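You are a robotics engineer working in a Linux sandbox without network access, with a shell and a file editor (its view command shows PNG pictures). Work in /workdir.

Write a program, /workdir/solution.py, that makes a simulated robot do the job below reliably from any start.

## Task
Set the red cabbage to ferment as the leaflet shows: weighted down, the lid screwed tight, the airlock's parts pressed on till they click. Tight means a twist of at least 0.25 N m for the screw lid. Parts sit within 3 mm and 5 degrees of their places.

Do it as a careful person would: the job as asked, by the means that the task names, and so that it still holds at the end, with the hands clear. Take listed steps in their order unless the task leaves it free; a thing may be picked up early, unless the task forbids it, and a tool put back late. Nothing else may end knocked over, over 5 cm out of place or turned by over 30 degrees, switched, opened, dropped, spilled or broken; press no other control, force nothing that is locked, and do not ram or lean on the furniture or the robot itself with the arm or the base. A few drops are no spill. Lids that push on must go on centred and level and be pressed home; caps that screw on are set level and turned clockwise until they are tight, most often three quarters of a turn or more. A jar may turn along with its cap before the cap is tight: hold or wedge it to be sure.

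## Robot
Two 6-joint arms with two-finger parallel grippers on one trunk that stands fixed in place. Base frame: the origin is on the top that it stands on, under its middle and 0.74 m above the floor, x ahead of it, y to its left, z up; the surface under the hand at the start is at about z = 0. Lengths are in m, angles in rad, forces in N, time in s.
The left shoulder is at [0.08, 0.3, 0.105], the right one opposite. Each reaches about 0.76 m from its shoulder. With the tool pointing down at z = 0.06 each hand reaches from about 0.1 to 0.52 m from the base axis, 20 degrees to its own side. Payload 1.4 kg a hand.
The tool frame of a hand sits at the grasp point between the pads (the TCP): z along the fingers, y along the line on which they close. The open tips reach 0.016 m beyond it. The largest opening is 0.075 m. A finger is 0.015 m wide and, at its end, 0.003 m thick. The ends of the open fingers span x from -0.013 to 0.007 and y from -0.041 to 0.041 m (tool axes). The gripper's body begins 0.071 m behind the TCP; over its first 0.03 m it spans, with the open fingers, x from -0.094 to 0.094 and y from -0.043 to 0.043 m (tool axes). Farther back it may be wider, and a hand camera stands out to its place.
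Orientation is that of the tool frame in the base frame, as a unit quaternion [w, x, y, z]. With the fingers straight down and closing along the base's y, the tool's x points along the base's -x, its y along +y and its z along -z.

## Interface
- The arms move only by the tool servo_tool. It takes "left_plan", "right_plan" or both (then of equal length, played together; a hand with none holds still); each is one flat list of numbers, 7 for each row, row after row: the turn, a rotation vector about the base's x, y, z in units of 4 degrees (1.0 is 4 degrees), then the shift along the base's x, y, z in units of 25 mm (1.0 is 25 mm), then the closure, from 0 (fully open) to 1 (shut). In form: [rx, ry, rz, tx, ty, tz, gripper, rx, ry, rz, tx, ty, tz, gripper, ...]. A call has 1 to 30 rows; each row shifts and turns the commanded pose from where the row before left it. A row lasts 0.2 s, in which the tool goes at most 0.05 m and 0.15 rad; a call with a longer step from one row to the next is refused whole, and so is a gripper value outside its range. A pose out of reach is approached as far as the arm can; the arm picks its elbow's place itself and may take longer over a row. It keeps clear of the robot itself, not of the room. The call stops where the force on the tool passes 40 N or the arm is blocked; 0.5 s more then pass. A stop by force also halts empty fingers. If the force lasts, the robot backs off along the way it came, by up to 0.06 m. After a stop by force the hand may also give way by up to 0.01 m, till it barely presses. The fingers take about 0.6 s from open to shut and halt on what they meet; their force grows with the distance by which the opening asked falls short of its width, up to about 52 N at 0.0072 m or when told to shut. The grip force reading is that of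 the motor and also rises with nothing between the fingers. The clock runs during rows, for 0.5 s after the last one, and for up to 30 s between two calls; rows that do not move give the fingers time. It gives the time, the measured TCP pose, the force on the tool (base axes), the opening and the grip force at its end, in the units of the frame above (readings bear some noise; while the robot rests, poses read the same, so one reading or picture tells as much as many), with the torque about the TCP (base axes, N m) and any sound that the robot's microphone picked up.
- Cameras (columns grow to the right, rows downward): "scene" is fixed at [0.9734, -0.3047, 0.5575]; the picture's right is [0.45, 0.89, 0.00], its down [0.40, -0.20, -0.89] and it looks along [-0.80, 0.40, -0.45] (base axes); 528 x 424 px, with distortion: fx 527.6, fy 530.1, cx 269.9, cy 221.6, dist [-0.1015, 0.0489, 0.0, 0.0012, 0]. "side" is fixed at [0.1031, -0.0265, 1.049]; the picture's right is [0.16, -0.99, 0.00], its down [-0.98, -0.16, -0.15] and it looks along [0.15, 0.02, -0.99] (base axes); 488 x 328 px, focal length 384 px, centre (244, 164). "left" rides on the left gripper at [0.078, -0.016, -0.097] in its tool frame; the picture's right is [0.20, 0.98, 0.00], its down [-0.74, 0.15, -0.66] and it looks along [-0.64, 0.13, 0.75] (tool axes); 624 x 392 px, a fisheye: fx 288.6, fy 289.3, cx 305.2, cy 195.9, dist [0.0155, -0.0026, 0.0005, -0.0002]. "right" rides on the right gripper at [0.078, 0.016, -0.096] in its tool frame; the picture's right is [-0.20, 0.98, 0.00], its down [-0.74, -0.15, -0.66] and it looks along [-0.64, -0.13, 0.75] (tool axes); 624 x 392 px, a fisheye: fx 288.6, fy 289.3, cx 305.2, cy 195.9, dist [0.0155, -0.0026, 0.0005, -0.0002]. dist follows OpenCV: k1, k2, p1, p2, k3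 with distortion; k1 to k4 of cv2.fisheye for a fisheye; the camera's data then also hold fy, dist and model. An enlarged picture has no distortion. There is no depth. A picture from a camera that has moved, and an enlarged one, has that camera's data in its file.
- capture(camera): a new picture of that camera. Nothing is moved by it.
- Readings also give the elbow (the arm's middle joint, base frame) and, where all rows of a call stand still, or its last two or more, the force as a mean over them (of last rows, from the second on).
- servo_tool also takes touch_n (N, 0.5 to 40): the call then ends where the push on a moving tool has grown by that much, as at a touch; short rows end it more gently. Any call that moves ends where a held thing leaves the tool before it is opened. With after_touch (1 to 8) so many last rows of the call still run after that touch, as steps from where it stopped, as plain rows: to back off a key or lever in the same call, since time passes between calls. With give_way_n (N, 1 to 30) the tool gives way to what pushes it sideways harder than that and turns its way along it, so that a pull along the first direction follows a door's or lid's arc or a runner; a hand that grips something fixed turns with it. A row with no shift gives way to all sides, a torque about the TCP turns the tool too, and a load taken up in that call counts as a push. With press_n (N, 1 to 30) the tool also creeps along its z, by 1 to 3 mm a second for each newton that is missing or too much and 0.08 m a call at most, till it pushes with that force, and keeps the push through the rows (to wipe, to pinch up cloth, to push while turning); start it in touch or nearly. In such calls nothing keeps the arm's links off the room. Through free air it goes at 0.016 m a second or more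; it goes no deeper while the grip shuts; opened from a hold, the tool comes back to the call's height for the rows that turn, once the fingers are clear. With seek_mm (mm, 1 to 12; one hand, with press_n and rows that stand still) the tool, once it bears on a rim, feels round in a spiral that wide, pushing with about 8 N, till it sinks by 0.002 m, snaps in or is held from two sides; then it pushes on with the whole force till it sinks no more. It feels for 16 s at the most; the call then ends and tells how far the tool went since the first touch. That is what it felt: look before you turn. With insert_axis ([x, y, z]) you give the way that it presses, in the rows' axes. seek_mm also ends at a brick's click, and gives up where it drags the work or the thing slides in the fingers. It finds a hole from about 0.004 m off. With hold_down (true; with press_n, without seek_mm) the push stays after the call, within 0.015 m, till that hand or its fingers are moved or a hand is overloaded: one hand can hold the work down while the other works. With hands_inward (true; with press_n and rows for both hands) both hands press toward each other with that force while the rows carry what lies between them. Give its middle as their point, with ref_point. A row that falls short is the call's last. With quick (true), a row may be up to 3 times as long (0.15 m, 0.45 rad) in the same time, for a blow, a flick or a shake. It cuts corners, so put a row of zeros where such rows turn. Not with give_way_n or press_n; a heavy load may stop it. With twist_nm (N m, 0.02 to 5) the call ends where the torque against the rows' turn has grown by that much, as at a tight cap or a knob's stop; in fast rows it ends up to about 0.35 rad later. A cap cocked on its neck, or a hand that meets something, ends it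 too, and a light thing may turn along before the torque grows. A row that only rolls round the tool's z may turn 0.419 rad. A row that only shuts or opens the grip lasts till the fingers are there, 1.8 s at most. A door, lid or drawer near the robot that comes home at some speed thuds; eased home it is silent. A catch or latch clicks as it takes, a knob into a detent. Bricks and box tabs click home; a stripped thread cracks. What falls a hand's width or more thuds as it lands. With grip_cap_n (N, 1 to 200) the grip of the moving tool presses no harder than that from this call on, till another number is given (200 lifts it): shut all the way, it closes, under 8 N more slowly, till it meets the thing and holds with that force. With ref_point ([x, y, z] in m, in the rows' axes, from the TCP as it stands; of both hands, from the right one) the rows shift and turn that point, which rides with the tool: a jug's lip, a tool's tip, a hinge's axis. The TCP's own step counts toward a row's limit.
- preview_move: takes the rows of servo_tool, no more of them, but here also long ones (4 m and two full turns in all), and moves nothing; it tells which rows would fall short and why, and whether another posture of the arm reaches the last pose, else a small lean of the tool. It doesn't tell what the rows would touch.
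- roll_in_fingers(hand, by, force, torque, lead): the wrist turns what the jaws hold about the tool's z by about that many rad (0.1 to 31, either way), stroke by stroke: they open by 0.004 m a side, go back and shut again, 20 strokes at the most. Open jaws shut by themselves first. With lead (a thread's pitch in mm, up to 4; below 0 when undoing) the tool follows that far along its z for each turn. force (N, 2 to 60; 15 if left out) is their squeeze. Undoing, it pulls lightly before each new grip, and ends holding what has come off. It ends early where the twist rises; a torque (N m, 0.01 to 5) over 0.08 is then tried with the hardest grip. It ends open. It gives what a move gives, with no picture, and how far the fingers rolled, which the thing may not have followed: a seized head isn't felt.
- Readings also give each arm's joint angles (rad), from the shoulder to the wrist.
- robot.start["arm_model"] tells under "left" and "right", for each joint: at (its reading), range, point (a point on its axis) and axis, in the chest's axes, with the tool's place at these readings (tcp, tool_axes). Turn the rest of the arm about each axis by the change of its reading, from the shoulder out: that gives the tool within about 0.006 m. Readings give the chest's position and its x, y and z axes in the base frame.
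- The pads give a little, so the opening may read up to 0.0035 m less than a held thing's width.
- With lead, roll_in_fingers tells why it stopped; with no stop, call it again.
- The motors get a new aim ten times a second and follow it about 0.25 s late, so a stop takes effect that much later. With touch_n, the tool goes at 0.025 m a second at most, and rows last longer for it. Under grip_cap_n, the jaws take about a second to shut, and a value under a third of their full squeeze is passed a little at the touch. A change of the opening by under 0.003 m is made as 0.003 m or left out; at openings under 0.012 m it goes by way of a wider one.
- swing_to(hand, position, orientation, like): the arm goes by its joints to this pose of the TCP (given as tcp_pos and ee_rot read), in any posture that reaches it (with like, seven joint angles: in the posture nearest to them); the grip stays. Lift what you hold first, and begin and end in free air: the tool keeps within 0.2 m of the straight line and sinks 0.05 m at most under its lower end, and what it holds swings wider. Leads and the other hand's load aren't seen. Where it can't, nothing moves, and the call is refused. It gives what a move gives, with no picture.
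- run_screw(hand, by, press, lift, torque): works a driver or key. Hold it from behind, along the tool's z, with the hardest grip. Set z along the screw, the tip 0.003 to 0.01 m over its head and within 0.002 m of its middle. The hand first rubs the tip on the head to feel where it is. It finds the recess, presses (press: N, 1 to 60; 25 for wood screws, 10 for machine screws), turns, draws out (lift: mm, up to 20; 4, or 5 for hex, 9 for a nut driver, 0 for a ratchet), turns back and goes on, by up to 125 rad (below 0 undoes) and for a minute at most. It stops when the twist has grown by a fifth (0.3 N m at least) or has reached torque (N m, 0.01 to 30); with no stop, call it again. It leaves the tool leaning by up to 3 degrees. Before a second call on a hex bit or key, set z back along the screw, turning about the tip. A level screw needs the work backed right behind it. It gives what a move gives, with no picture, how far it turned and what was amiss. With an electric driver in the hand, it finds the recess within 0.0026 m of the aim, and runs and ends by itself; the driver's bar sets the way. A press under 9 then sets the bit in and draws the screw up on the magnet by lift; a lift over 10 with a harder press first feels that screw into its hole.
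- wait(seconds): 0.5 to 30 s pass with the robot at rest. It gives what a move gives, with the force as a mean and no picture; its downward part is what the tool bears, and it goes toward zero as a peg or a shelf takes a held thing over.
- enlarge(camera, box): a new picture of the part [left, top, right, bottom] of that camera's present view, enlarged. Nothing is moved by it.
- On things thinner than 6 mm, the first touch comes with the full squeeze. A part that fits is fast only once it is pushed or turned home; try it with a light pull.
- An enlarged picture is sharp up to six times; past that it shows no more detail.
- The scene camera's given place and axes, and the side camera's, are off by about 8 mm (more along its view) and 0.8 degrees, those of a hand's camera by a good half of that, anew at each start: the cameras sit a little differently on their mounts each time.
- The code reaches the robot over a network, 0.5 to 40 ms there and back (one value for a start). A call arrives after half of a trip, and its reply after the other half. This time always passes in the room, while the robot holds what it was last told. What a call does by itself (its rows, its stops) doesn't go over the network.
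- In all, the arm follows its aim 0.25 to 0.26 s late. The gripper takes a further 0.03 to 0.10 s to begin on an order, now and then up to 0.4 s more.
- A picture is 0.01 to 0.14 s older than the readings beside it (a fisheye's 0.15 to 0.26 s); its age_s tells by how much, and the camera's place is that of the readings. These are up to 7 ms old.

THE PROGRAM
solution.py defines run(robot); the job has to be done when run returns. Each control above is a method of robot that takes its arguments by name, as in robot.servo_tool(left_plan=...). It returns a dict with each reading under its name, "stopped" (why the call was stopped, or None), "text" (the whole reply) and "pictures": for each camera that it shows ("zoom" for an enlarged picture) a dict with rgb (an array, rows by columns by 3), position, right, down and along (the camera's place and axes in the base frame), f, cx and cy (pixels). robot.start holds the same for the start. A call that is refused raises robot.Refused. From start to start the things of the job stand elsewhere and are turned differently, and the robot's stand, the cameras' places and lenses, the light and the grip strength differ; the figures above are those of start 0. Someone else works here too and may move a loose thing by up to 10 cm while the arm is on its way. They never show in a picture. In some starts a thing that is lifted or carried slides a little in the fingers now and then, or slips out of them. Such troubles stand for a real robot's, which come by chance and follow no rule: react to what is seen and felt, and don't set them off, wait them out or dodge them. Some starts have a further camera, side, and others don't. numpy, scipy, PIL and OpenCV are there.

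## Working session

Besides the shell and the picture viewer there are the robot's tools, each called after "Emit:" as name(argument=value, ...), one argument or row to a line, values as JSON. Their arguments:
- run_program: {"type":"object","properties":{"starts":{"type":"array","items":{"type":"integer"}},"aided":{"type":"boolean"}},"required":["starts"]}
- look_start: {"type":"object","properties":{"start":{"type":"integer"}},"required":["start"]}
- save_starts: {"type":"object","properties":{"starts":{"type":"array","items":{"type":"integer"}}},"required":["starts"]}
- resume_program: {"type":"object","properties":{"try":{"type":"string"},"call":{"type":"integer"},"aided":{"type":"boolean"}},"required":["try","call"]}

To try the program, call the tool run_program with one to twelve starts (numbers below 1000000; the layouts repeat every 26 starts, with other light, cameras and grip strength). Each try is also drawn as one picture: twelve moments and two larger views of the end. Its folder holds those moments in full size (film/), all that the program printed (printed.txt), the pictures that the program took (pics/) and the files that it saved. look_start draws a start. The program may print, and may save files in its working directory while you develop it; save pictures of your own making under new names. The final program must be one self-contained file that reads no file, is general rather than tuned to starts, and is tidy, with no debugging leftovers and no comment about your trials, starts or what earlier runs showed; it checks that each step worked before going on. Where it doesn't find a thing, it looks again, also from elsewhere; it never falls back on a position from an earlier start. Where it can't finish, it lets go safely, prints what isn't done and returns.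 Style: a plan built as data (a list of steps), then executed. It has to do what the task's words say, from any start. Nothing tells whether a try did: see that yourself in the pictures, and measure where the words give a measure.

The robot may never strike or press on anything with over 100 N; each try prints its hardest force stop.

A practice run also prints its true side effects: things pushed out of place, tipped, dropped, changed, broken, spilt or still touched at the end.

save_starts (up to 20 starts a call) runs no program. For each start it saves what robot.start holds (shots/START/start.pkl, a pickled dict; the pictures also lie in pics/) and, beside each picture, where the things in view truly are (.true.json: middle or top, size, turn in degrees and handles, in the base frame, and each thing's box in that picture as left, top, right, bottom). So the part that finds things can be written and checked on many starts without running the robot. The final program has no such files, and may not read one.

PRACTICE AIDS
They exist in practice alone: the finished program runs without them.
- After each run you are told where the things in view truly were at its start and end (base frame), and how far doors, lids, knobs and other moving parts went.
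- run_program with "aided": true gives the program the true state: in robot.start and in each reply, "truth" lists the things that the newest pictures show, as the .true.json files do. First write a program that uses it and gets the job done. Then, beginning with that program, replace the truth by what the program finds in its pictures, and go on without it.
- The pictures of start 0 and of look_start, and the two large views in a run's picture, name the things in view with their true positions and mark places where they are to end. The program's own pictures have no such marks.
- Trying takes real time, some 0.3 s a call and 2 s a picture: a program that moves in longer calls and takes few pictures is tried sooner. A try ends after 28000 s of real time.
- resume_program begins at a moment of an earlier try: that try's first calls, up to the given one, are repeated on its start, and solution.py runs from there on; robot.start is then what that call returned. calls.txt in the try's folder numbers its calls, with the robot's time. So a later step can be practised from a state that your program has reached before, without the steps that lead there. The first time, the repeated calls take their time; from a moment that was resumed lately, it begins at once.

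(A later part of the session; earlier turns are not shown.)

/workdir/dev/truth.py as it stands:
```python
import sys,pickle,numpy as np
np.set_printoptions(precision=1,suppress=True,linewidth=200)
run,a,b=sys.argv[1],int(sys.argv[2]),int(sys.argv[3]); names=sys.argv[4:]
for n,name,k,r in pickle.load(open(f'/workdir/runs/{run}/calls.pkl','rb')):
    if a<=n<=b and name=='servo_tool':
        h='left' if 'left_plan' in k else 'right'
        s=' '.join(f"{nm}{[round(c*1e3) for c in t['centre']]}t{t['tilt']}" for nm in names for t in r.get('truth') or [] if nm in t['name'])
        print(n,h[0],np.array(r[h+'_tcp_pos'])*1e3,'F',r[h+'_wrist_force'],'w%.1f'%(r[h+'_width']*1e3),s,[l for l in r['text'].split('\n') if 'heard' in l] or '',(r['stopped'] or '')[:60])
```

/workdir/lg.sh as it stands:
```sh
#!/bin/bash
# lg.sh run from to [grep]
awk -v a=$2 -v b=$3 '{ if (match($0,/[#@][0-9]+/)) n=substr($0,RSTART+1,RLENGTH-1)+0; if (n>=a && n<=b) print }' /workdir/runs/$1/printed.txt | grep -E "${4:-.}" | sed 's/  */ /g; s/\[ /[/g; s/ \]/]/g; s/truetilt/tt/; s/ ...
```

```bash
cd /workdir; W=200 ./lg.sh 025_start37 118 177 | grep -v enlarge
```

```text
 #118 l n3 d[-0.3 0.1 15.] r[-0. -0. 0.] -> [263.9 229.9 43.5] w8.1/32 F[0. 0.6 -3.8] 
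== offer after #118 gasket cpu 20
 #120 l n20 d[71.2 -114.7 170.1] r[0. 0.2 0.7] -> [330.7 117. 213.8] w8.1/32 F[5.3 -2.1 3.2] 
 @121 r jar ok s0.63 x5  at[307.4 77.9 11.8] lean[0. 0.] err[1.4 -3.1 -0.5] tt 0
 @121 r gasket ok s0.75 x1  at[303.7 79.6 195.2] lean[1.5 0.7] err[1.9 -1.3 -0.] tt 1
 @122 l gasket ok s0.92 x3  at[304.1 79.4 195.2] lean[1.3 0.5] err[2.2 -1.5 0.] tt 1
 @122 l jar ok s0.60 x2  at[307.8 78.5 11.9] lean[0. 0.] err[1.8 -2.5 -0.4] tt 0
 #123 l n3 d[3.1 -0.7 -13.7] r[0.4 -1.2 0.4] -> [335.1 115.7 200.9] w8.1/32 F[5.8 -2.7 3.3] 
 @124 r jar ok s0.60 x2  at[307.6 78. 11.8] lean[0. 0.] err[1.6 -3. -0.5] tt 0
 @124 r gasket ok s0.80 x0  at[309.3 78.1 181.8] lean[0.7 0.2] err[2.4 -1.9 0.6] tt 1
 @125 l gasket ok s0.92 x1  at[308.8 78.4 181.3] lean[0.2 -0.1] err[1.8 -1.6 0.1] tt 1
 @125 l jar ok s0.58 x2  at[307.9 78.3 11.8] lean[0. 0.] err[1.9 -2.7 -0.5] tt 0
 #126 l n2 d[-1. 0.1 -7.1] r[-0.2 -0.2 -0.] -> [333.5 115.9 194.2] w8.1/32 F[5.3 -1.8 4.1] 
== insert after #126 gasket cpu 21
 #127 l n4 d[-0. -0.1 -8.5] r[0. 0. -0.] -> [333.4 116.7 188.6] w8.1/32 F[3.1 -1.3 8.] 
 @128 r jar ok s0.62 x5  at[308.1 79. 11.9] lean[0. 0.] err[2.1 -2. -0.4] tt 0
 @128 r gasket ok s0.82 x0  at[307.9 78.6 169.7] lean[-0.5 0.3] err[2.9 -1.3 0.5] tt 1
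 @129 l gasket ok s0.87 x0  at[307.4 78.6 169.5] lean[-0.5 0.1] err[2.4 -1.4 0.3] tt 1
 @129 l jar ok s0.62 x1  at[308.1 79.1 11.9] lean[0. 0.] err[2.1 -1.9 -0.4] tt 0
!! SETBACK in insert the gasket is caught on the jar
!! SETBACK in carry_out the gasket is caught on the jar
Setback with the gasket: the gasket is caught on the jar
== carry_out after #129 gasket cpu 22
== recover after #129 gasket cpu 22
 #130 l n2 d[0. 0. 0.] r[0. 0. 0.] -> [333.5 116.6 188.6] w8.1/32 F[1.5 -1.7 8.4] 
== offer after #130 gasket cpu 22
 #132 l n5 d[0.1 0.4 24.3] r[0.2 0.7 -0.1] -> [335.7 116.2 211.6] w8.1/32 F[-5.6 2.1 -4.4] 
 @133 r jar ok s0.63 x5  at[307.6 78.1 11.8] lean[0. 0.] err[1.6 -2.9 -0.5] tt 0
 @133 r gasket ok s0.78 x0  at[310.1 77.9 192.1] lean[-0.4 0.4] err[3. -1. -0.1] tt 1
 @134 l gasket ok s0.92 x1  at[309.6 77.9 192.1] lean[-0.5 0.1] err[2.6 -1.1 -0.1] tt 1
 @134 l jar ok s0.57 x1  at[308.1 78.8 11.8] lean[0. 0.] err[2.1 -2.2 -0.5] tt 0
 #135 l n3 d[-1.1 1. -11.7] r[0.1 0.5 -0.2] -> [332.5 118.7 198.3] w8.1/32 F[2. -2.2 1.9] 
 #136 l n1 d[1.6 -1.9 1.7] r[-0.2 -0.3 -0.1] -> [333.6 117.8 199.9] w8.1/32 F[-2.2 1.5 -3.2] 
 @137 r jar ok s0.61 x3  at[307.8 78.3 11.8] lean[0. 0.] err[1.8 -2.7 -0.5] tt 0
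 @137 r gasket ok s0.80 x0  at[307.5 79.7 180.4] lean[0.6 -0.3] err[2.5 -1.4 0.2] tt 1
 @138 l gasket ok s0.91 x1  at[306.8 79.4 180.2] lean[0.5 -0.5] err[1.9 -1.6 -0.] tt 1
 @138 l jar ok s0.58 x2  at[308.1 78.6 11.8] lean[0. 0.] err[2.1 -2.4 -0.5] tt 0
 #139 l n1 d[1.5 -1. -6.1] r[0.6 0.9 -0.] -> [334.6 117. 195.] w8.1/32 F[-0.8 0.3 1.6] 
 #140 l n1 d[-0.3 -0.4 -1.4] r[0.1 0.2 -0.1] -> [336.8 115.5 192.9] w8.1/32 F[-4.9 2.8 -4.4] 
 #141 l n3 d[-2.8 1.3 0.7] r[-1. -1.2 -0.2] -> [333.1 116.4 192.2] w8.1/32 F[4.2 -3.7 3.1] 
 #142 l n1 d[0.8 0.3 1.5] r[-0.2 -0.2 0.1] -> [333.6 117.4 193.] w8.1/32 F[4.5 -2.7 2.7] 
 #143 l n1 d[0.3 -0.7 0.6] r[-0.1 -0.1 -0.1] -> [333.9 116. 194.] w8.1/32 F[-3. 2.4 -3.2] 
== insert after #143 gasket cpu 23
 #144 l n4 d[-0. -0.1 -8.2] r[0. -0. -0.] -> [333.9 116.1 188.9] w8.1/32 F[3.2 -1.2 7.4] 
 @145 r jar ok s0.63 x4  at[308.4 79.1 11.8] lean[0. 0.] err[2.4 -1.9 -0.5] tt 0
 @145 r gasket ok s0.84 x0  at[308.8 78.4 169.7] lean[-0.2 -0.1] err[2.8 -1.6 0.5] tt 1
 @146 l gasket ok s0.91 x0  at[308.5 78.5 169.6] lean[-0.3 -0.3] err[2.5 -1.5 0.4] tt 1
 @146 l jar ok s0.62 x1  at[308.3 79.1 11.9] lean[0. 0.] err[2.3 -1.9 -0.4] tt 0
!! SETBACK in insert the gasket is caught on the jar
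!! SETBACK in carry_out the gasket is caught on the jar
Setback with the gasket: the gasket is caught on the jar
== carry_out after #146 gasket cpu 24
== recover after #146 gasket cpu 24
 #147 l n2 d[0. 0. 0.] r[0. 0. 0.] -> [333.9 116.1 188.9] w8.1/32 F[1.8 -1.4 7.8] 
== offer after #147 gasket cpu 24
 #149 l n5 d[-0.4 0.7 24.2] r[-0.3 0.3 -0.1] -> [336.6 115.1 212.2] w8.1/32 F[-5. 3.1 -4.1] 
 @150 r jar ok s0.63 x4  at[307.8 78.1 11.8] lean[0. 0.] err[1.8 -2.9 -0.5] tt 0
 @150 r gasket ok s0.79 x0  at[311.2 77.1 192.6] lean[-0.9 0.7] err[3.1 -0.9 0.4] tt 1
 @151 l gasket ok s0.92 x1  at[310.6 77.4 192.6] lean[-1. 0.4] err[2.5 -0.6 0.4] tt 1
 @151 l jar ok s0.55 x2  at[308.2 79. 11.8] lean[0. 0.] err[2.2 -2. -0.5] tt 0
 #152 l n3 d[-1.9 1.8 -12.4] r[0.4 1. -0.1] -> [332. 117.4 199.1] w8.1/32 F[1.4 -2.1 2.4] 
 #153 l n1 d[2.2 -0.3 0.3] r[-0.1 -0.1 0.2] -> [334.7 116.9 200.2] w8.1/32 F[-4. 2.1 -3.7] 
 @154 r jar ok s0.60 x3  at[308. 78.5 11.7] lean[0. 0.] err[2. -2.5 -0.6] tt 0
 @154 r gasket ok s0.80 x1  at[308.4 78.7 181.4] lean[1.2 0.2] err[2.5 -1.3 0.2] tt 1
 @155 l gasket ok s0.91 x1  at[307.8 78.8 181.1] lean[1.1 0.] err[1.9 -1.2 -0.1] tt 1
 @155 l jar ok s0.58 x2  at[308.3 78.9 11.7] lean[0. 0.] err[2.3 -2.1 -0.6] tt 0
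 #156 l n2 d[0.3 0.2 -6.6] r[-0.1 -1.1 -0.2] -> [334.5 116.4 191.3] w8.1/32 F[4. -2.8 3.6] 
 #157 l n1 d[-0.4 1. 1.5] r[-0.1 -0.2 0.1] -> [334.8 117. 192.9] w8.1/32 F[2.1 -2.3 0.1] 
== insert after #157 gasket cpu 25
 #158 l n3 d[-0. -0.1 -7.9] r[0. -0. -0.] -> [333. 118.3 188.9] w8.1/32 F[3. -1.6 6.4] 
 @159 r jar ok s0.62 x5  at[308.6 79.4 11.8] lean[0. 0.] err[2.6 -1.6 -0.5] tt 0
 @159 r gasket ok s0.73 x0  at[307.4 79.6 170.3] lean[0. 0.7] err[3.4 -1.4 0.1] tt 0
 @160 l gasket ok s0.86 x0  at[306.9 79.7 170.1] lean[-0.1 0.4] err[2.9 -1.3 -0.1] tt 0
 @160 l jar ok s0.62 x1  at[308.5 79.5 11.8] lean[0. 0.] err[2.5 -1.5 -0.5] tt 0
!! SETBACK in insert the gasket is caught on the jar
!! SETBACK in carry_out the gasket is caught on the jar
Setback with the gasket: the gasket is caught on the jar
== carry_out after #160 gasket cpu 26
== recover after #160 gasket cpu 26
 #161 l n2 d[0. 0. 0.] r[0. 0. 0.] -> [333. 118.3 188.9] w8.1/32 F[1.7 -2.1 7.6] 
== offer after #161 gasket cpu 26
 #163 l n5 d[1.2 -0.5 24.1] r[0.5 0.1 -0.3] -> [336.1 113.7 210.] w8.1/32 F[-4.6 4.9 -3.8] 
 @164 r jar ok s0.64 x2  at[308.8 79.9 11.8] lean[0. 0.] err[2.8 -1.1 -0.5] tt 0
 @164 r gasket ok s0.79 x1  at[310.9 75.8 191.2] lean[-0.4 0.6] err[2.8 -2.1 1.] tt 1
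 @165 l gasket ok s0.92 x0  at[310. 76.3 190.9] lean[-0.4 0.3] err[1.9 -1.7 0.7] tt 1
 @165 l jar ok s0.56 x1  at[308.2 79.3 11.8] lean[0. 0.] err[2.2 -1.7 -0.5] tt 0
 #166 l n3 d[-2. 2.8 -9.9] r[0.3 0.5 0.3] -> [333.1 118.5 200.5] w8.1/32 F[3.4 -2.8 4.] 
 @167 r jar ok s0.62 x1  at[308.3 79.6 11.9] lean[0. 0.] err[2.3 -1.4 -0.4] tt 0
 @167 r gasket ok s0.79 x3  at[307.1 80.8 180.9] lean[0.9 -0.5] err[3.2 -0.3 -0.3] tt 1
 @168 l gasket ok s0.90 x1  at[306.6 80.9 180.6] lean[0.7 -0.6] err[2.7 -0.2 -0.6] tt 1
 @168 l jar ok s0.56 x1  at[309. 80.2 11.9] lean[0. 0.] err[3. -0.8 -0.4] tt 0
 #169 l n2 d[2.1 -0.4 -6.6] r[-0.6 -0.7 -0.1] -> [334.6 118.5 193.8] w8.1/32 F[4.9 -3.7 3.1] 
== insert after #169 gasket cpu 27
 #170 l n4 d[0. -0.1 -8.1] r[0. -0. -0.] -> [334.8 118.9 188.5] w8.1/32 F[2.1 -2.7 6.9] 
 @171 r jar ok s0.60 x1  at[309. 80.1 11.9] lean[0. 0.] err[3. -0.9 -0.4] tt 0
 @171 r gasket ok s0.74 x0  at[309.4 80.7 169.4] lean[-0.5 0.2] err[3.4 -1.3 0.2] tt 1
 @172 l gasket ok s0.90 x0  at[308.8 80.7 169.] lean[-0.5 0.1] err[2.7 -1.2 -0.2] tt 1
 @172 l jar ok s0.64 x1  at[308.8 80. 11.9] lean[0. 0.] err[2.8 -1. -0.4] tt 0
 #173 l n2 d[0. -0. -2.3] r[0. -0. 0.] -> [335. 119.2 188.] w8.1/31 F[2.1 -2.6 10.1] 
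== lay after #173 gasket cpu 28
 #174 l n1 d[0. 0. 0.] r[0. 0. 0.] -> [335. 118.4 186.6] w21.1/0 F[-3.6 0.1 -1.4] 
 #175 l n3 d[-0.3 0.2 16.] r[-0. -0. 0.] -> [337.3 117.1 200.7] w21.1/0 F[-4.5 3.6 -4.1] 
== is_seated after #175 gasket cpu 28
 @176 r jar ok s0.64 x0  at[308.7 80.1 11.9] lean[0. 0.] err[2.7 -0.9 -0.4] tt 0
 @176 r gasket ok s0.87 x0  at[309. 80.2 165.6] lean[0.1 0.2] err[3. -0.8 0.4] tt 0
 @177 l jar ok s0.59 x1  at[308.6 80.2 11.9] lean[0. 0.] err[2.6 -0.8 -0.4] tt 0
 @177 l gasket ok s0.92 x2  at[309. 80.4 165.7] lean[0.1 -0.1] err[3. -0.6 0.5] tt 0
 SEAT gasket True [1.1 0.4 0.1]
== carry_out after #177 lid cpu 28
```

```bash
cd /workdir; W=200 ./lg.sh 025_start28 109 170 | grep -v enlarge | grep -v ' jar ok'; W=200 ./lg.sh 025_start44 156 184 | grep -v enlarge| grep -v ' jar ok'
```

```text
 @109 l plate ok s0.75 x1  at[362.3 72.6 124.6] lean[-0.1 0.1] err[1.3 1.6 -0.] tt 0
 @109 l weight 2 ok s0.87 x1  at[362.8 73.1 144.6] lean[-0. 0.1] err[0.8 2.1 0.9] tt 0
 SEAT weight 2 True [0.3 0.8 0.1]
== carry_out after #109 gasket cpu 18
== choose_grasp after #109 left cpu 18
 grasp left tilt 20 spin -27
== take after #110 left cpu 20
 #112 l n19 d[-56.7 159.2 -143.9] r[0.9 -0.1 9.6] -> [306.5 223.2 64.8] w27.0/0 F[-0.4 0.6 1.9] 
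 @113 l gasket ok s0.90 x0  at[284.5 186.4 12.] lean[0. 0.] err[-2.5 1.4 -0.2] tt 0
 #114 l n4 d[2. -2.2 -15.6] r[-0.6 -0.6 -0.1] -> [308.9 220.3 49.5] w27.0/0 F[-0.2 1.2 1.3] 
 @115 l gasket ok s0.91 x1  at[285.5 184.8 12.] lean[0. 0.] err[-1.5 -0.2 -0.2] tt 0
 #116 l n4 d[0.6 -1. -11.] r[-0.4 -0.1 0.3] -> [310.2 220. 38.8] w27.0/0 F[-0.6 0. 3.7] 
 #117 l n1 d[-1. -0.6 -1.5] r[0.1 0.3 -0.2] -> [308.9 219.7 36.5] w27.0/0 F[-3.4 1.5 -1.4] 
 #118 l n2 d[0. 0. 0.] r[0. 0. 0.] -> [308.5 218.4 36.4] w8.6/29 F[-4.5 2.6 -0.4] {'grip_cap_n': 15} 
 #119 l n3 d[-0.3 0.1 15.] r[-0. -0. 0.] -> [310.5 217.6 48.7] w8.6/30 F[0.5 0.6 -3.5] 
== offer after #119 gasket cpu 20
 #121 l n21 d[78.1 -116.4 170.2] r[-0.3 0.3 -9.7] -> [388.7 101.4 222.2] w8.6/30 F[-6.4 4.3 -6.4] 
 @122 r gasket ok s0.78 x1  at[363.5 73.9 198.4] lean[-0.2 0.1] err[0.5 1.9 0.2] tt 0
 @123 l gasket ok s0.87 x1  at[363.4 74.3 198.5] lean[-0.2 0.3] err[0.4 2.4 0.3] tt 0
 #124 l n4 d[-0.8 -2.3 -17.3] r[0.2 0.2 -0.2] -> [385.9 100.1 202.6] w8.6/30 F[6.8 -2.6 4.8] 
 #125 l n1 d[2. -0.9 2.5] r[-0.3 -0.5 0.] -> [387.6 98.9 205.3] w8.6/29 F[-3.5 3.1 -3.6] 
 @126 r gasket ok s0.76 x2  at[361.7 72.4 180.1] lean[0.8 -0.6] err[-0.3 2.3 -1.1] tt 1
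 @127 l gasket ok s0.88 x2  at[361.5 72.1 180.4] lean[0.6 -0.4] err[-0.4 2.1 -0.8] tt 1
 #128 l n1 d[1.1 -0.1 -6.3] r[0.5 0.9 0.1] -> [388.5 98.6 201.2] w8.6/30 F[-3.6 2.3 -2.6] 
 #129 l n2 d[-0.8 0.5 -2.1] r[-1. -1.1 0.] -> [387.4 101.2 196.6] w8.6/29 F[5.5 -4.9 2.9] 
 #130 l n1 d[0.6 -2.1 2.6] r[-0.3 -0.4 -0.2] -> [388.6 98.7 199.1] w8.6/30 F[-0.1 1. -2.8] 
 #131 l n1 d[-0.8 0.3 0.4] r[-0. -0. -0.] -> [387.8 98.5 199.3] w8.6/29 F[7.1 -3.4 3.2] 
== insert after #131 gasket cpu 22
 #132 l n3 d[0.1 0. -7.6] r[0. -0. 0.] -> [385.6 98.9 194.5] w8.6/29 F[4.3 -1.4 7.6] 
 @133 r gasket ok s0.62 x0  at[361. 72.2 170.3] lean[0.5 -0.1] err[1. 1.1 0.1] tt 0
 @134 l gasket ok s0.81 x0  at[360.8 72.3 170.2] lean[0.4 -0.1] err[0.8 1.3 -0.] tt 0
!! SETBACK in insert the gasket is caught on the jar
!! SETBACK in carry_out the gasket is caught on the jar
Setback with the gasket: the gasket is caught on the jar
== carry_out after #134 gasket cpu 22
== recover after #134 gasket cpu 22
 #135 l n2 d[0. 0. 0.] r[0. 0. 0.] -> [385.7 98.9 194.5] w8.6/29 F[4.6 -2.2 7.1] 
== offer after #135 gasket cpu 22
 #137 l n5 d[1.4 0.3 23.9] r[-0.2 -0.3 0.1] -> [392. 97.6 220.2] w8.6/29 F[-3.7 1.5 -2.7] 
 @138 r gasket ok s0.76 x1  at[367.6 69.8 195.8] lean[-0.8 0.4] err[1.5 2.8 -0.4] tt 1
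 @139 l gasket ok s0.86 x0  at[367.3 69.9 195.6] lean[-0.8 0.4] err[1.2 2.9 -0.6] tt 1
 #140 l n3 d[-3.7 2.7 -15.] r[0.4 0.8 -0.1] -> [386. 101.9 200.8] w8.6/29 F[5.5 -3.8 4.1] 
 #141 l n1 d[2. -1.5 4.3] r[-0.4 -0.7 -0.] -> [387. 100.9 203.] w8.6/29 F[-1.2 -0.5 -3.1] 
 @142 r gasket ok s0.76 x0  at[361.8 73.2 178.5] lean[0.4 -0.4] err[0.8 2.2 0.3] tt 1
 @143 l gasket ok s0.86 x0  at[361.5 73.3 178.9] lean[0.4 -0.2] err[0.5 2.3 0.7] tt 1
 #144 l n1 d[1.7 -0.9 -3.8] r[0.3 0.5 0.] -> [389.3 99.8 203.5] w8.6/29 F[-4.3 3.1 -3.4] 
 #145 l n1 d[-1.1 0.3 -3.9] r[0.4 0.6 -0.] -> [387.8 100.1 199.] w8.6/29 F[-4.1 3. -3.1] 
== insert after #145 gasket cpu 23
 #146 l n3 d[0.1 -0. -7.3] r[0. -0. 0.] -> [387.2 101.2 192.7] w8.6/29 F[4.5 -2.5 7.6] 
 @147 r gasket ok s0.77 x0  at[362.5 73.6 168.7] lean[1.3 -0.9] err[1.6 1.6 -0.5] tt 2
 @148 l gasket ok s0.84 x0  at[362.3 73.4 168.8] lean[1.3 -0.9] err[0.4 1.3 -0.4] tt 2
 #149 l n2 d[0.1 0. -1.9] r[0. -0. 0.] -> [387. 100.5 192.2] w8.6/29 F[2.8 -2.1 10.] 
== lay after #149 gasket cpu 24
 #150 l n1 d[0. 0. 0.] r[0. 0. 0.] -> [388. 100.3 191.6] w20.6/0 F[-1.1 0.7 2.4] 
 #151 l n3 d[-0.5 0.3 16.7] r[-0. -0. 0.] -> [389.9 99.2 205.8] w20.6/0 F[-4.9 2.9 -5.4] 
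== is_seated after #151 gasket cpu 24
 @152 r gasket ok s0.78 x6  at[362.6 72.9 167.5] lean[1.4 -2.1] err[0.7 1.7 0.3] tt 3
 @153 l gasket ok s0.90 x1  at[362.7 73.1 167.4] lean[1.4 -2.2] err[0.8 1.9 0.2] tt 3
 SEAT gasket False [2.7 1. 2.6]
!! SETBACK in carry_out the gasket sits askew on the jar
Setback with the gasket: the gasket sits askew on the jar
== carry_out after #153 gasket cpu 25
== is_seated after #153 gasket cpu 25
 @154 r gasket ok s0.78 x0  at[362.8 73.2 167.4] lean[1.5 -2.2] err[0.9 2. 0.2] tt 3
 @155 l gasket ok s0.90 x0  at[362.7 73.2 167.4] lean[1.5 -2.3] err[0.9 2. 0.2] tt 3
 SEAT gasket False [2.7 1.1 2.7]
== take after #155 left cpu 25
 #157 l n6 d[-0.1 -0.1 17.7] r[2.8 1.7 -0.2] -> [389.6 96.6 223.7] w26.6/0 F[-6. 5.3 -5.4] 
 @158 l gasket ok s0.91 x1  at[362.2 73.1 167.3] lean[1.5 -2.3] err[0.3 1.9 0.1] tt 3
 #159 l n4 d[-0.3 2.5 -18.7] r[0.7 -0.3 0.2] -> [387.3 100.6 204.] w26.6/0 F[7.3 -3.8 4.8] 
 @160 l gasket ok s0.91 x2  at[363.8 72.7 167.4] lean[1.4 -2.3] err[1.9 1.5 0.2] tt 3
 #161 l n4 d[4. -1.8 -9.7] r[-0.7 -1.6 -0.] -> [391.5 98.5 194.2] w26.6/0 F[6.4 -4.4 3.7] 
 #162 l n1 d[-0.9 0.1 -0.9] r[0.1 0.2 -0.1] -> [390.8 98.9 192.] w26.6/0 F[3.4 -1.9 1.2] 
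 #163 l n2 d[0. 0. 0.] r[0. 0. 0.] -> [390. 99.3 192.8] w9.1/11 F[3.3 -1.6 1.9] {'grip_cap_n': 15} 
== insert after #163 gasket cpu 26
 #164 l n2 d[0. -0. -0.7] r[-0. 0. -0.] -> [389.9 99.3 192.7] w9.1/11 F[2. -1.8 2.4] 
 @165 r gasket ok s0.64 x2  at[364.4 71.9 167.3] lean[1.8 0.1] err[1.6 1.9 0.1] tt 2
 @166 l gasket ok s0.86 x2  at[364.3 72.2 166.9] lean[1.9 0.2] err[1.4 2.2 -0.3] tt 2
== lay after #166 gasket cpu 26
 #167 l n1 d[0. 0. 0.] r[0. 0. 0.] -> [390.2 98.8 192.] w21.1/0 F[7.1 -3.6 3.7] 
 #168 l n3 d[-0.5 0.3 15.9] r[-0. -0. -0.] -> [392.4 97.2 211.3] w21.1/0 F[-5.8 5.4 -4.7] 
== is_seated after #168 gasket cpu 26
 @169 r gasket ok s0.75 x1  at[364.4 71.9 165.3] lean[0.1 0.1] err[1.4 1.9 0.1] tt 0
 @170 l gasket ok s0.90 x2  at[364.4 71.9 165.5] lean[0.1 -0.1] err[1.4 1.9 0.3] tt 0
 SEAT gasket True [0.9 1.2 0.1]
== carry_out after #170 lid cpu 27
 #156 l n1 d[0.8 -0.9 -5.7] r[0.5 0.8 -0.1] -> [393.4 96.5 195.2] w8.8/30 F[-2.3 1.4 -0.3] 
 #157 l n1 d[0.2 0.1 -3.4] r[0.3 0.5 0.] -> [394.9 96. 191.5] w8.8/30 F[-5.2 2.1 -2.6] 
 #158 l n1 d[-1.4 0.7 0.4] r[0. 0. -0.] -> [394.6 95.7 191.6] w8.8/30 F[0.4 -1.3 -0.8] 
 #159 l n1 d[-1.1 1. 0.3] r[0. 0. 0.] -> [393.4 97.4 190.4] w8.8/30 F[6.2 -4.8 3.5] 
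 #160 l n1 d[0.1 -0.7 1.4] r[-0.1 -0.2 -0.1] -> [393.3 96.2 191.2] w8.8/30 F[-1.5 1.9 -2.7] 
== insert after #160 gasket cpu 26
 #161 l n3 d[0. -0. -7.1] r[0. -0. -0.] -> [392.3 97.4 185.9] w8.8/29 F[4.2 -2.4 8.1] 
 @162 r gasket ok s0.79 x0  at[368. 69.9 169.] lean[1. -0.8] err[1.1 11.9 -0.2] tt 1
 @163 l gasket ok s0.76 x0  at[367.8 70.2 168.8] lean[0.9 -0.7] err[0.9 12.1 -0.4] tt 1
 #164 l n2 d[0. -0. -2.] r[-0. 0. 0.] -> [392.4 97.3 185.5] w8.8/30 F[5. -0.9 9.6] 
== lay after #164 gasket cpu 27
 #165 l n1 d[0. 0. 0.] r[0. 0. 0.] -> [392.9 98. 186.] w20.8/0 F[-0.1 0.5 -0.1] 
 #166 l n3 d[-0.4 0.2 15.1] r[-0. -0. 0.] -> [393. 96. 198.8] w20.8/0 F[-5.7 3.8 -5.1] 
== is_seated after #166 gasket cpu 27
 @167 r gasket ok s0.80 x6  at[368.2 69.6 167.5] lean[1.6 -2.1] err[0.3 11.5 0.3] tt 3
 @168 l gasket ok s0.84 x1  at[368.4 70. 167.3] lean[1.6 -2.2] err[0.5 11.8 0.1] tt 3
 SEAT gasket False [2.6 1. 2.7]
!! SETBACK in carry_out the gasket sits askew on the jar
Setback with the gasket: the gasket sits askew on the jar
== carry_out after #168 gasket cpu 28
== is_seated after #168 gasket cpu 28
 @169 r gasket ok s0.80 x0  at[368.4 70. 167.4] lean[1.6 -2.2] err[0.5 11.8 0.2] tt 3
 @170 l gasket ok s0.83 x0  at[368.5 70. 167.3] lean[1.6 -2.2] err[0.6 11.8 0.1] tt 3
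 SEAT gasket False [2.6 1.1 2.7]
== take after #170 left cpu 28
 #172 l n6 d[2.3 0.6 17.8] r[2.1 1.6 0.1] -> [395.5 94.5 216.6] w26.8/0 F[-5.7 4.7 -6.] 
 @173 l gasket ok s0.88 x1  at[368.1 69.9 167.4] lean[1.6 -2.2] err[0.2 11.7 0.2] tt 3
 #174 l n4 d[-0.4 2.1 -18.5] r[0.7 -0.2 0.1] -> [391.5 97.6 195.7] w26.8/0 F[5.6 -3.1 4.3] 
 @175 l gasket ok s0.87 x3  at[369.8 69.3 167.4] lean[1.5 -2.2] err[1.9 11.1 0.2] tt 3
 #176 l n4 d[5.1 -2.2 -7.9] r[-0.6 -1.5 0.] -> [396.4 95.9 187.7] w26.8/0 F[5.8 -3.7 3.6] 
 #177 l n2 d[0. 0. 0.] r[0. 0. 0.] -> [397.3 95.7 188.7] w8.1/33 F[-1.6 1.2 0.] {'grip_cap_n': 15} 
== insert after #177 gasket cpu 29
 #178 l n2 d[-0. -0. -0.6] r[0. -0. -0.] -> [397.3 95.7 188.8] w8.1/33 F[-2.6 1.6 0.2] 
 @179 r gasket ok s0.82 x2  at[370.5 68.7 165.7] lean[0.1 0.1] err[1.5 11.7 0.5] tt 0
 @180 l gasket ok s0.87 x1  at[370.4 69.2 165.3] lean[-0. 0.1] err[1.4 12.2 0.1] tt 0
== lay after #180 gasket cpu 29
 #181 l n1 d[0. 0. 0.] r[0. 0. 0.] -> [397.5 95.9 188.9] w21.1/0 F[-3.3 1.3 -2.9] 
 #182 l n3 d[-0.4 0.2 12.9] r[-0. -0. 0.] -> [400.1 94.6 202.9] w21.1/0 F[-6.1 3.2 -3.2] 
== is_seated after #182 gasket cpu 30
 @183 r gasket ok s0.80 x1  at[370.3 68.7 165.4] lean[0.1 0.2] err[1.3 11.7 0.2] tt 0
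 @184 l gasket ok s0.87 x1  at[370.5 69.1 165.2] lean[0.1 0.] err[1.5 12.1 0.] tt 0
 SEAT gasket True [0.5 1.1 0.1]
== carry_out after #184 lid cpu 30
```

```bash
cd /workdir; grep -h 'Step("gasket' src_v1/a_head.py src_v2/a_head.py; grep -h -A3 '"gasket": Kind' src_v2/a_head.py | grep grip; for d in runs/01[69]* runs/025*; do echo -n "$(basename $d): "; awk '/^== insert/ && /gasket/ {f=1} /^== carry_out/ {f=0} f && / gasket ok/ {match($0,/at\[[^]]*\] lean\[[^]]*\]/); last=substr($0,RSTART,RLENGTH)} f && /^== lay/ {printf "%s => ", last} /SEAT gasket/ {printf "%s %s %s %s | ", $3,$4,$5,$6}' $d/printed.txt | sed -E 's/at\[ *[0-9.]+ +-?[0-9.]+ +/[/g'; echo; done
```

```text
    Step("gasket", "jar", "lay", mouth=160, seat=152.7, fall=1),
    Step("gasket", "jar", "lay", mouth=160, seat=152.7, fall=4.5),
        hue=(185, 230), grip_width=9, grip_height=10.5, grip_side=45, grip_force=15),
016_start18: [169.5] lean[0.6 0.3] => 
016_start3: [165.5] lean[0.  0.2] => 
016_start4: [169.4] lean[-0.1  0.1] => 
016_start6: [168.6] lean[-0.2 -0.1] => 
016_start7: [166.4] lean[ 0.3 -0.1] => 
016_start9: [166.4] lean[ 1.2 -0.5] => 
019_start11: [169.5] lean[ 0.2 -0.2] => True [0.3 0.5 0.1] | 
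019_start12: [169. ] lean[ 1.4 -1. ] => False [3. 1. 2.9] | False [3.1 1.1 3. | [167.3] lean[2.  1.3] => True [0.8 0.7 0.2] | 
019_start15: [169.4] lean[ 1.  -0.5] => True [0.4 0.5 0.2] | 
019_start17: [170.1] lean[-0.1  0.2] => False [2.7 1.5 2.4] | False [2.7 1.6 2.4] | [169.1] lean[-0.2  3.1] => False [3.3 2.3 3. | False [3.3 2.4 3. | [165.2] lean[0.  0.1] => True [0.7 1.3 0.1] | 
019_start18: [166.8] lean[ 0.5 -0.3] => True [1.1 0.7 0.2] | 
019_start2: [166.5] lean[ 0.9 -0.9] => True [1. 0.9 0.1] | 
019_start21: [169. ] lean[ 0.2 -0.1] => False [2.8 0.8 2.3] | False [2.7 0.9 2.3] | [167.7] lean[-1.7 -2. ] => True [0.2 0.4 0.2] | 
019_start22: 
019_start3: True [-0.1 0.2 0.2] | 
019_start8: [169. ] lean[ 1.2 -1.1] => False [2.9 1.3 2.9] | False [2.9 1.3 2.9] | [165.6] lean[0.1 0.1] => True [0.4 0.9 0.1] | 
025_start28: [168.8] lean[ 1.3 -0.9] => False [2.7 1. 2.6] | False [2.7 1.1 2.7] | [166.9] lean[1.9 0.2] => True [0.9 1.2 0.1] | 
025_start29: [167.4] lean[ 0.4 -0.3] => True [0.4 0.7 0. | 
025_start34: [167.6] lean[ 1.3 -1. ] => True [0.8 0.3 0.2] | 
025_start36: [166.7] lean[ 0.8 -0.8] => True [0.8 0.4 0.1] | 
025_start37: [169. ] lean[-0.5  0.1] => True [1.1 0.4 0.1] | 
025_start38: [167.5] lean[ 0.9 -0.9] => True [0.2 0.7 0.1] | 
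025_start41: [168.6] lean[ 1.  -0.7] => True [0.2 0.6 0.1] | 
025_start44: [168.8] lean[ 0.9 -0.7] => False [2.6 1. 2.7] | False [2.6 1.1 2.7] | [165.3] lean[-0.   0.1] => True [0.5 1.1 0.1] | 
025_start47: [166. ] lean[-0.3 -0. ] => True [0.4 0.6 0.1] | 
025_start48: [166.1] lean[ 0.3 -0.1] => True [0.8 1. 0.1] | 
```

```bash
cd /workdir; W=200 ./lg.sh 025_start28 478 512 | grep -v enlarge; W=200 ./lg.sh 025_start47 158 182 | grep -v enlarge
```

```text
 @478 r cap ok s0.89 x5  at[365.2 73.2 296.3] lean[-2. -0.1] err[3. 1.2 -0.8] tt 1
 @478 r cup ok s0.62 x2  at[361.7 71.6 193.5] lean[0.1 -0.2] err[1.8 1.5 -1.] tt 0
 #479 r n4 d[-2.1 -2. -20.8] r[-0.2 2. -0.3] -> [354.8 65.2 296.3] w40.0/25 F[5.1 5.2 6.6] 
 #480 r n2 d[0.6 4.5 5.4] r[1.5 -0.3 0.2] -> [355.7 68.3 304.4] w40.0/24 F[-4.5 -5.2 -6.1] 
 #481 r n1 d[-0.3 1.4 -2.5] r[-0.3 0.2 0.1] -> [356.2 70.2 303.3] w40.0/25 F[-5.4 -6. -6.6] 
 @482 l cup ok s0.57 x1  at[361.4 71.7 193.6] lean[0.1 -0.2] err[1.5 1.6 -0.9] tt 0
 @482 l cap ok s0.76 x0  at[362.4 71.6 277.3] lean[0.2 -0.3] err[2.4 0.6 0.2] tt 1
 @483 r cap ok s0.88 x1  at[362.7 71.8 277.2] lean[0.4 -0.6] err[2.8 0.8 0.1] tt 1
 @483 r cup ok s0.64 x2  at[362.1 71.5 193.5] lean[0.1 -0.2] err[2.1 1.4 -1.] tt 0
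 #484 r n3 d[-0.3 -0.6 -8.1] r[-0.6 -0.4 0.2] -> [353.7 70.4 291.9] w40.0/24 F[6.5 5.4 6.3] 
 #485 r n1 d[2.7 -0.5 3.3] r[0.4 -0.4 -0.3] -> [354.2 70.4 293.3] w40.0/24 F[-1.2 -2.2 -3.] 
 #486 r n1 d[2.1 -0.6 1.9] r[0.3 -0.2 -0.2] -> [356. 70.2 295.8] w40.0/24 F[-1. -1.2 -3.5] 
== insert after #486 cap cpu 72
 #487 r n4 d[-0. 0.2 -9.] r[0. -0. 0.] -> [358.1 71.5 291.6] w40.0/24 F[2. 2.3 8.8] 
 @488 l cup ok s0.55 x1  at[361.8 71.6 193.6] lean[0.1 -0.2] err[1.9 1.5 -0.9] tt 0
 @488 l cap ok s0.92 x4  at[363.7 73.4 265.] lean[3.5 3.6] err[2. 1.8 -0.1] tt 6
 @489 r cap ok s0.88 x0  at[364. 73.6 264.5] lean[3.6 3.6] err[2.3 2. -0.6] tt 6
 @489 r cup ok s0.63 x0  at[361.7 71.5 193.6] lean[0.1 -0.2] err[1.8 1.4 -0.9] tt 0
!! SETBACK in insert the cap is caught on the cup
!! SETBACK in carry_out the cap is caught on the cup
Setback with the cap: the cap is caught on the cup
== carry_out after #489 cap cpu 73
== recover after #489 cap cpu 73
 #490 r n2 d[0. 0. 0.] r[0. 0. 0.] -> [358.2 71.4 291.4] w40.0/24 F[1.9 2.4 7.7] 
== offer after #490 cap cpu 73
 #492 r n11 d[-3.3 -3.2 23.7] r[3.6 -3.5 0.3] -> [355.3 68.9 311.2] w40.0/24 F[3.4 4.6 4.9] 
 @493 l cup ok s0.56 x0  at[361.4 71.5 193.7] lean[0.1 -0.2] err[1.5 1.4 -0.8] tt 0
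 @493 l cap ok s0.85 x1  at[362.1 71.8 283.7] lean[1.5 0.5] err[1.3 1.8 -0.4] tt 2
 @494 r cap ok s0.86 x1  at[362.8 71.8 284.] lean[1.3 0.4] err[1.9 1.9 -0.1] tt 2
 @494 r cup ok s0.68 x1  at[361.5 71.3 193.9] lean[0.1 -0.2] err[1.6 1.2 -0.6] tt 0
 #495 r n3 d[-1.7 -1. -8.] r[0.4 -1.3 0.3] -> [353. 66.8 302.7] w40.0/24 F[3.9 3.9 4.7] 
 #496 r n1 d[1.6 1.6 0.4] r[0.1 -0.1 -0.] -> [354. 67.6 304.9] w40.0/24 F[-3.7 -4.9 -5.8] 
 @497 l cup ok s0.56 x0  at[361.3 71.3 194.] lean[0.1 -0.2] err[1.4 1.2 -0.5] tt 0
 @497 l cap ok s0.81 x1  at[360.9 69.9 277.1] lean[0.3 -0.4] err[0.9 0.8 -1.] tt 0
 @498 r cap ok s0.86 x1  at[361.4 70.6 277.3] lean[0. -0.6] err[1.4 1.5 -0.8] tt 0
 @498 r cup ok s0.70 x3  at[361.2 71.3 194.] lean[0.1 -0.1] err[1.3 1.2 -0.5] tt 0
 #499 r n3 d[-0.3 1.1 -8.2] r[-0.7 0. -0.2] -> [354.1 69. 294.3] w40.0/24 F[4.5 5. 5.] 
 #500 r n1 d[0.1 0.3 2.3] r[0.3 -0.2 0.] -> [354.7 70.2 299.7] w40.0/24 F[-2.7 -3.7 -5.4] 
 #501 r n1 d[-0.6 -1. -2.9] r[-0.4 0.3 -0.] -> [354.3 69.9 296.7] w40.0/24 F[2.9 2.3 2.6] 
== insert after #501 cap cpu 74
 #502 r n4 d[0.1 0.2 -8.5] r[0. -0. 0.] -> [353. 69.2 287.6] w40.0/24 F[5.1 4.3 5.7] 
 @503 l cup ok s0.54 x1  at[360.9 71.3 194.1] lean[0.1 -0.1] err[1. 2.3 -0.4] tt 0
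 @503 l cap ok s0.87 x0  at[360.4 71. 260.2] lean[-0.2 0.7] err[1.4 2.1 0.1] tt 1
 @504 r cap ok s0.90 x1  at[360.9 71.2 260.1] lean[-0.4 0.5] err[1.9 2.3 0.] tt 1
 @504 r cup ok s0.64 x0  at[360.8 71.3 194.1] lean[0.1 -0.2] err[0.9 2.2 -0.4] tt 0
== press after #504 cap cpu 75
 #505 r n7 d[-15.1 -19. -33.8] r[-7. 5.6 -0.] -> [352.8 67.9 282.4] w40.0/24 F[1.4 1.9 11.5] ['heard: snap']
 #506 r n4 d[15.1 19. 32.3] r[7. -5.6 0.] -> [353.6 68.9 285.8] w40.0/24 F[2.4 3.6 1.8] 
== lay after #506 cap cpu 75
 #507 r n1 d[0. 0. 0.] r[0. 0. 0.] -> [353.4 68.9 285.4] w53.0/0 F[3.7 4.5 3.8] 
 #508 r n5 d[-0.8 -1. 25.1] r[0. -0. -0.] -> [354. 69.8 315.5] w53.0/0 F[-3. -5.8 -6.5] 
== is_seated after #508 cap cpu 75
 @509 l cup ok s0.54 x1  at[360.6 71.5 194.1] lean[0.1 -0.2] err[1.7 2.4 -0.4] tt 0
 @509 l cap ok s0.83 x0  at[360.5 71.4 258.7] lean[-0. -0.1] err[1.5 1.4 0.6] tt 0
 @510 r cup ok s0.59 x0  at[360.5 71.5 194.1] lean[0.1 -0.2] err[1.6 2.4 -0.4] tt 0
 @510 r cap ok s0.92 x0  at[360.7 71.4 258.7] lean[-0.1 -0.2] err[1.7 1.4 0.6] tt 0
 SEAT cap True [0.5 0.1 0.2]
== retire after #510 right cpu 75
 #512 r n22 d[-130.6 -327.9 -101.6] r[-33.1 15.3 -11.6] -> [222. -260.7 211.1] w53.0/0 F[1.1 -1.4 -0.5] 
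== retire after #512 left cpu 75
 #158 r n2 d[-0.4 3.6 3.2] r[0.6 -0.1 -0.3] -> [318.4 61.1 237.8] w36.9/50 F[-2.1 -3.2 -5.] 
 @159 l jar ok s0.62 x1  at[322.6 54.2 12.1] lean[0. 0.] err[-0.4 6.2 -0.2] tt 0
 @159 l lid ok s0.66 x1  at[321.6 53.1 182.4] lean[0.3 0.5] err[0.7 5.3 0.3] tt 1
 @160 r lid ok s0.64 x2  at[320.5 53.9 182.8] lean[0.2 0.4] err[-0.4 6. 0.7] tt 1
 @160 r jar ok s0.67 x1  at[322.8 54. 12.1] lean[0. 0.] err[-0.2 6. -0.2] tt 0
 #161 r n2 d[1.9 -0.3 -6.1] r[0.4 -0.2 -0.5] -> [320.1 62.5 232.] w36.9/50 F[4.2 3.6 2.4] 
 #162 r n1 d[-0.9 -1. 0.1] r[-0. 0. -0.] -> [320.4 62.3 231.4] w36.9/50 F[6.3 5.7 3.6] 
 #163 r n1 d[-1.2 -0.8 0.7] r[0. -0. 0.] -> [318.8 61.6 231.9] w36.9/50 F[5.9 4.9 4.4] 
== insert after #163 lid cpu 28
 #164 r n4 d[0.2 0.1 -11.4] r[0. -0. 0.] -> [318.3 60.9 228.9] w36.9/50 F[0.6 0.8 10.4] 
 @165 l jar ok s0.63 x1  at[322.7 54.1 12.1] lean[0. 0.] err[-0.3 6.1 -0.2] tt 0
 @165 l lid ok s0.68 x0  at[322.1 53.5 174.3] lean[-0.5 0.] err[0.9 4.5 0.2] tt 1
 @166 r lid ok s0.64 x1  at[321.3 54. 174.4] lean[-0.5 0.] err[0.1 5. 0.3] tt 1
 @166 r jar ok s0.50 x3  at[322.8 54. 12.1] lean[0. 0.] err[-0.2 6. -0.2] tt 0
!! SETBACK in insert the lid is caught on the jar
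!! SETBACK in carry_out the lid is caught on the jar
Setback with the lid: the lid is caught on the jar
== carry_out after #166 lid cpu 28
== recover after #166 lid cpu 28
 #167 r n2 d[0. 0. 0.] r[0. 0. 0.] -> [318.3 61. 228.9] w36.9/50 F[-0.6 -0.1 7.8] 
== offer after #167 lid cpu 28
 #169 r n5 d[1.4 -0.2 22.2] r[-0.1 0.8 0.4] -> [321.4 62.3 246.9] w36.9/50 F[-6.6 -5.5 -6.2] 
 @170 l jar ok s0.64 x1  at[322.7 54.1 12.1] lean[0. 0.] err[-0.3 6.1 -0.2] tt 0
 @170 l lid ok s0.68 x0  at[323.6 55.3 191.9] lean[0.5 0.5] err[1.8 4.5 -0.2] tt 1
 @171 r lid ok s0.66 x1  at[322.6 55.8 192.4] lean[0.3 0.4] err[0.8 5. 0.3] tt 1
 @171 r jar ok s0.64 x1  at[323.5 53.7 12.1] lean[0. 0.] err[0.5 5.7 -0.2] tt 0
 #172 r n3 d[0.8 -2.7 -9.4] r[0.4 -0.2 0.2] -> [320.6 57.7 232.6] w36.9/50 F[5.4 6. 4.4] 
 #173 r n2 d[0.7 2.5 5.2] r[1.1 -0.8 0.4] -> [320.6 59.6 236.7] w36.9/50 F[0.1 1.5 -2.6] 
 @174 l jar ok s0.63 x1  at[323.3 53.9 12.1] lean[0. 0.] err[0.3 5.9 -0.2] tt 0
 @174 l lid ok s0.66 x3  at[322.5 53. 180.9] lean[0.8 0.4] err[0.7 5.2 0.8] tt 1
 @175 r lid ok s0.65 x2  at[321.8 53.7 181.1] lean[0.6 0.2] err[0.1 5.8 1.] tt 1
 @175 r jar ok s0.69 x1  at[323.8 53.5 12.1] lean[0. 0.] err[0.8 5.5 -0.2] tt 0
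 #176 r n1 d[2.2 0.1 -4.5] r[-0.5 0.4 -0.2] -> [322.6 59.6 236.3] w36.9/50 F[0.2 0.9 1.8] 
 #177 r n1 d[-0.6 0.5 -4.] r[-0.5 0.4 0.1] -> [322. 60. 234.3] w36.9/50 F[0.3 -0.2 0.8] 
 #178 r n1 d[0.1 0.1 -2.1] r[-0.2 0.2 -0.] -> [322.1 60. 232.1] w36.9/50 F[-0.7 0.2 1.7] 
== insert after #178 lid cpu 29
 #179 r n4 d[0.1 0.2 -11.5] r[-0. 0. 0.] -> [322.9 59.7 220.4] w36.9/50 F[2.1 2.7 6.3] 
 @180 l jar ok s0.61 x3  at[323.8 54. 12.1] lean[0. 0.] err[-0.2 6. -0.2] tt 0
 @180 l lid ok s0.69 x0  at[325.4 52.9 165.4] lean[0.7 -0.1] err[1.7 4.8 0.3] tt 0
 @181 r lid ok s0.64 x1  at[324.3 53.8 165.6] lean[0.6 -0.1] err[0.5 5.7 0.5] tt 0
 @181 r jar ok s0.64 x3  at[324.1 53.6 12.1] lean[0. 0.] err[0.1 5.6 -0.2] tt 0
 #182 r n2 d[0. 0.1 -1.8] r[0. 0. 0.] -> [322.5 59.4 219.9] w36.9/50 F[2.9 2.3 8.9] 
== screw after #182 lid cpu 30
```

```bash
cd /workdir; W=200 ./lg.sh 025_start29 424 475 | grep -v enlarge | grep -E '#|fingers' | head -50; cat pv.py; python3 dev/truth.py 025_start29 420 475 float | tail -8
```

```text
 #424 r n2 d[0. 0. 0.] r[0. 0. 0.] -> [236.9 -249.1 48.9] w20.3/13 F[-0.3 -3.5 1.3] {'grip_cap_n': 12} 
 #425 r n3 d[-0.1 -0.3 15.] r[0. -0. 0.] -> [238. -248. 62.4] w20.3/14 F[1.9 0.1 -2.8] 
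== offer after #425 float cpu 65
 #428 r n30 d[65. 205.8 282.5] r[9.2 -22.1 55.6] -> [337.4 -151.8 328.4] w0.3/0 F[0.4 -1.1 -0.2] stopped in row 12 (right hand): the held thing left the tool; the commanded pose is now the measured on
== carry_out after #428 float cpu 66
== recover after #428 float cpu 66
 #429 r n2 d[0. 0. 0.] r[0. 0. 0.] -> [337.4 -151.8 328.4] w0.3/0 F[0.1 -0.2 -0.4] 
 #431 r n30 d[-52.7 -68.2 -7.2] r[-44.8 22.5 79.8] -> [283.8 -220.5 320.7] w74.8/0 F[0.8 2.3 4.1] 
 #432 r n19 d[-61.3 -41.8 -108.] r[-16.6 14.7 20.6] -> [221.8 -263.5 213.] w74.8/0 F[1. 1. 3.5] 
 @433 fingers True [1.4 -6.8 2.7]
 #435 l n13 d[74.2 62.8 -28.2] r[19.4 2.9 6.7] -> [216.2 262.3 208.7] w75.1/0 F[1.2 -1. 3.8] 
 @436 fingers True [0.5 -0.8 -4.3]
 #438 r n20 d[0.2 -57. -9.2] r[-22.2 -0.1 40.3] -> [223.3 -317.1 204.] w74.8/0 F[-0.3 0.3 1.6] 
 @439 fingers True [1.4 -6.8 2.8]
 #441 l n20 d[4. 57.3 -10.] r[21.2 -1.7 -40.7] -> [222.6 318.2 198.] w75.1/0 F[1.6 0.4 3.4] 
 @442 fingers True [0.5 -0.7 -4.3]
 #444 r n15 d[39.1 188.6 29.6] r[7.3 3.6 19.1] -> [261.7 -133.3 233.3] w74.8/0 F[-1.4 -3.1 -3.5] 
 @445 fingers True [1.4 -6.8 2.7]
 #447 l n16 d[38.7 -185. 31.8] r[-7.2 4.3 -19.] -> [262.1 135.7 230.7] w75.1/0 F[-0.3 3.9 -3.5] 
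 @448 fingers True [0.5 -0.7 -4.3]
 #450 r n30 d[-23.5 -21.7 -10.1] r[30.3 18.6 -116.1] -> [240.2 -153.7 222.9] w74.8/0 F[2.6 3.2 3.6] 
 #451 r n21 d[30.6 1.4 5.4] r[13.8 7.8 -51.8] -> [267.9 -152.4 226.7] w74.8/0 F[2. 1.4 3.6] 
 @452 fingers True [1.4 -6.8 2.8]
 #455 l n30 d[-15.7 10.9 19.1] r[-31.1 19.5 98.2] -> [247.9 144.7 249.5] w75.1/0 F[0.8 -1. -0.2] 
 #456 l n26 d[19.3 5.7 -22.] r[-17.9 17.4 66.2] -> [263.2 151.4 227.1] w75.1/0 F[-2.1 1.3 -3.1] 
 @457 fingers True [0.5 -0.7 -4.4]
 #459 r n21 d[-52.4 -170.7 -27.7] r[-6.9 -3.4 -14.] -> [215.3 -320. 200.6] w74.8/0 F[1.7 0.2 3.7] 
 @460 fingers True [1.4 -6.7 2.8]
 #462 l n21 d[-46.2 164. -28.9] r[6.7 -4.6 14.] -> [216.9 315.2 198.] w75.1/0 F[0.8 0. 2.2] 
 @463 fingers True [0.5 -0.7 -4.4]
 #465 r n25 d[145.7 37.2 2.] r[-28.8 3.9 97.4] -> [358.8 -282.8 202.] w74.8/0 F[-5. -0.5 -3.3] 
 @466 fingers True [1.4 -6.7 2.8]
 #468 l n26 d[141.8 -34.6 2.3] r[27.5 1.3 -97.4] -> [357.7 279.9 200.7] w75.1/0 F[-2.5 0.8 -1.6] 
 @469 fingers True [0.5 -0.7 -4.4]
 #471 r n19 d[-118.5 -169.6 19.4] r[3.8 -6.2 -61.6] -> [243.2 -451.3 221.4] w74.8/0 F[2. -1.7 4.4] 
 @472 fingers True [1.4 -6.7 2.8]
 #474 l n19 d[-115.5 165.7 18.5] r[-3.7 -5.5 62.] -> [244.3 445.1 220.3] w75.1/0 F[2.9 1.2 3.9] 
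 @475 fingers True [0.5 -0.7 -4.4]
== carry_out after #475 float cpu 71
import sys,pickle; from mont import mont
run,cols,w=sys.argv[1:4]
mont([pickle.load(open(f'/workdir/runs/{run}/pic_%03d.pkl'%int(n),'rb'))[3]['rgb'][::-1,::-1,::-1] if n[0]!='o' else f'/workdir/runs/{run}/ov_%03d.jpg'%int(n[1:]) for n in sys.argv[4:]],int(cols),int(w))
455 l [247.9 144.7 249.5] F [0.8, -1.0, -0.2] w75.1 float[410, -142, 10]t90  
456 l [263.2 151.4 227.1] F [-2.1, 1.3, -3.1] w75.1 float[410, -142, 10]t90  
459 r [ 215.3 -320.   200.6] F [1.7, 0.2, 3.7] w74.8 float[410, -142, 10]t90  
462 l [216.9 315.2 198. ] F [0.8, 0.0, 2.2] w75.1 float[410, -142, 10]t90  
465 r [ 358.8 -282.8  202. ] F [-5.0, -0.5, -3.3] w74.8 float[410, -142, 10]t90  
468 l [357.7 279.9 200.7] F [-2.5, 0.8, -1.6] w75.1 float[410, -142, 10]t90  
471 r [ 243.2 -451.3  221.4] F [2.0, -1.7, 4.4] w74.8 float[410, -142, 10]t90  
474 l [244.3 445.1 220.3] F [2.9, 1.2, 3.9] w75.1 float[410, -142, 10]t90  
```

```bash
cd /workdir; python3 pv.py 025_start29 2 800 433 439 466 452
```

```text
(no output)
```

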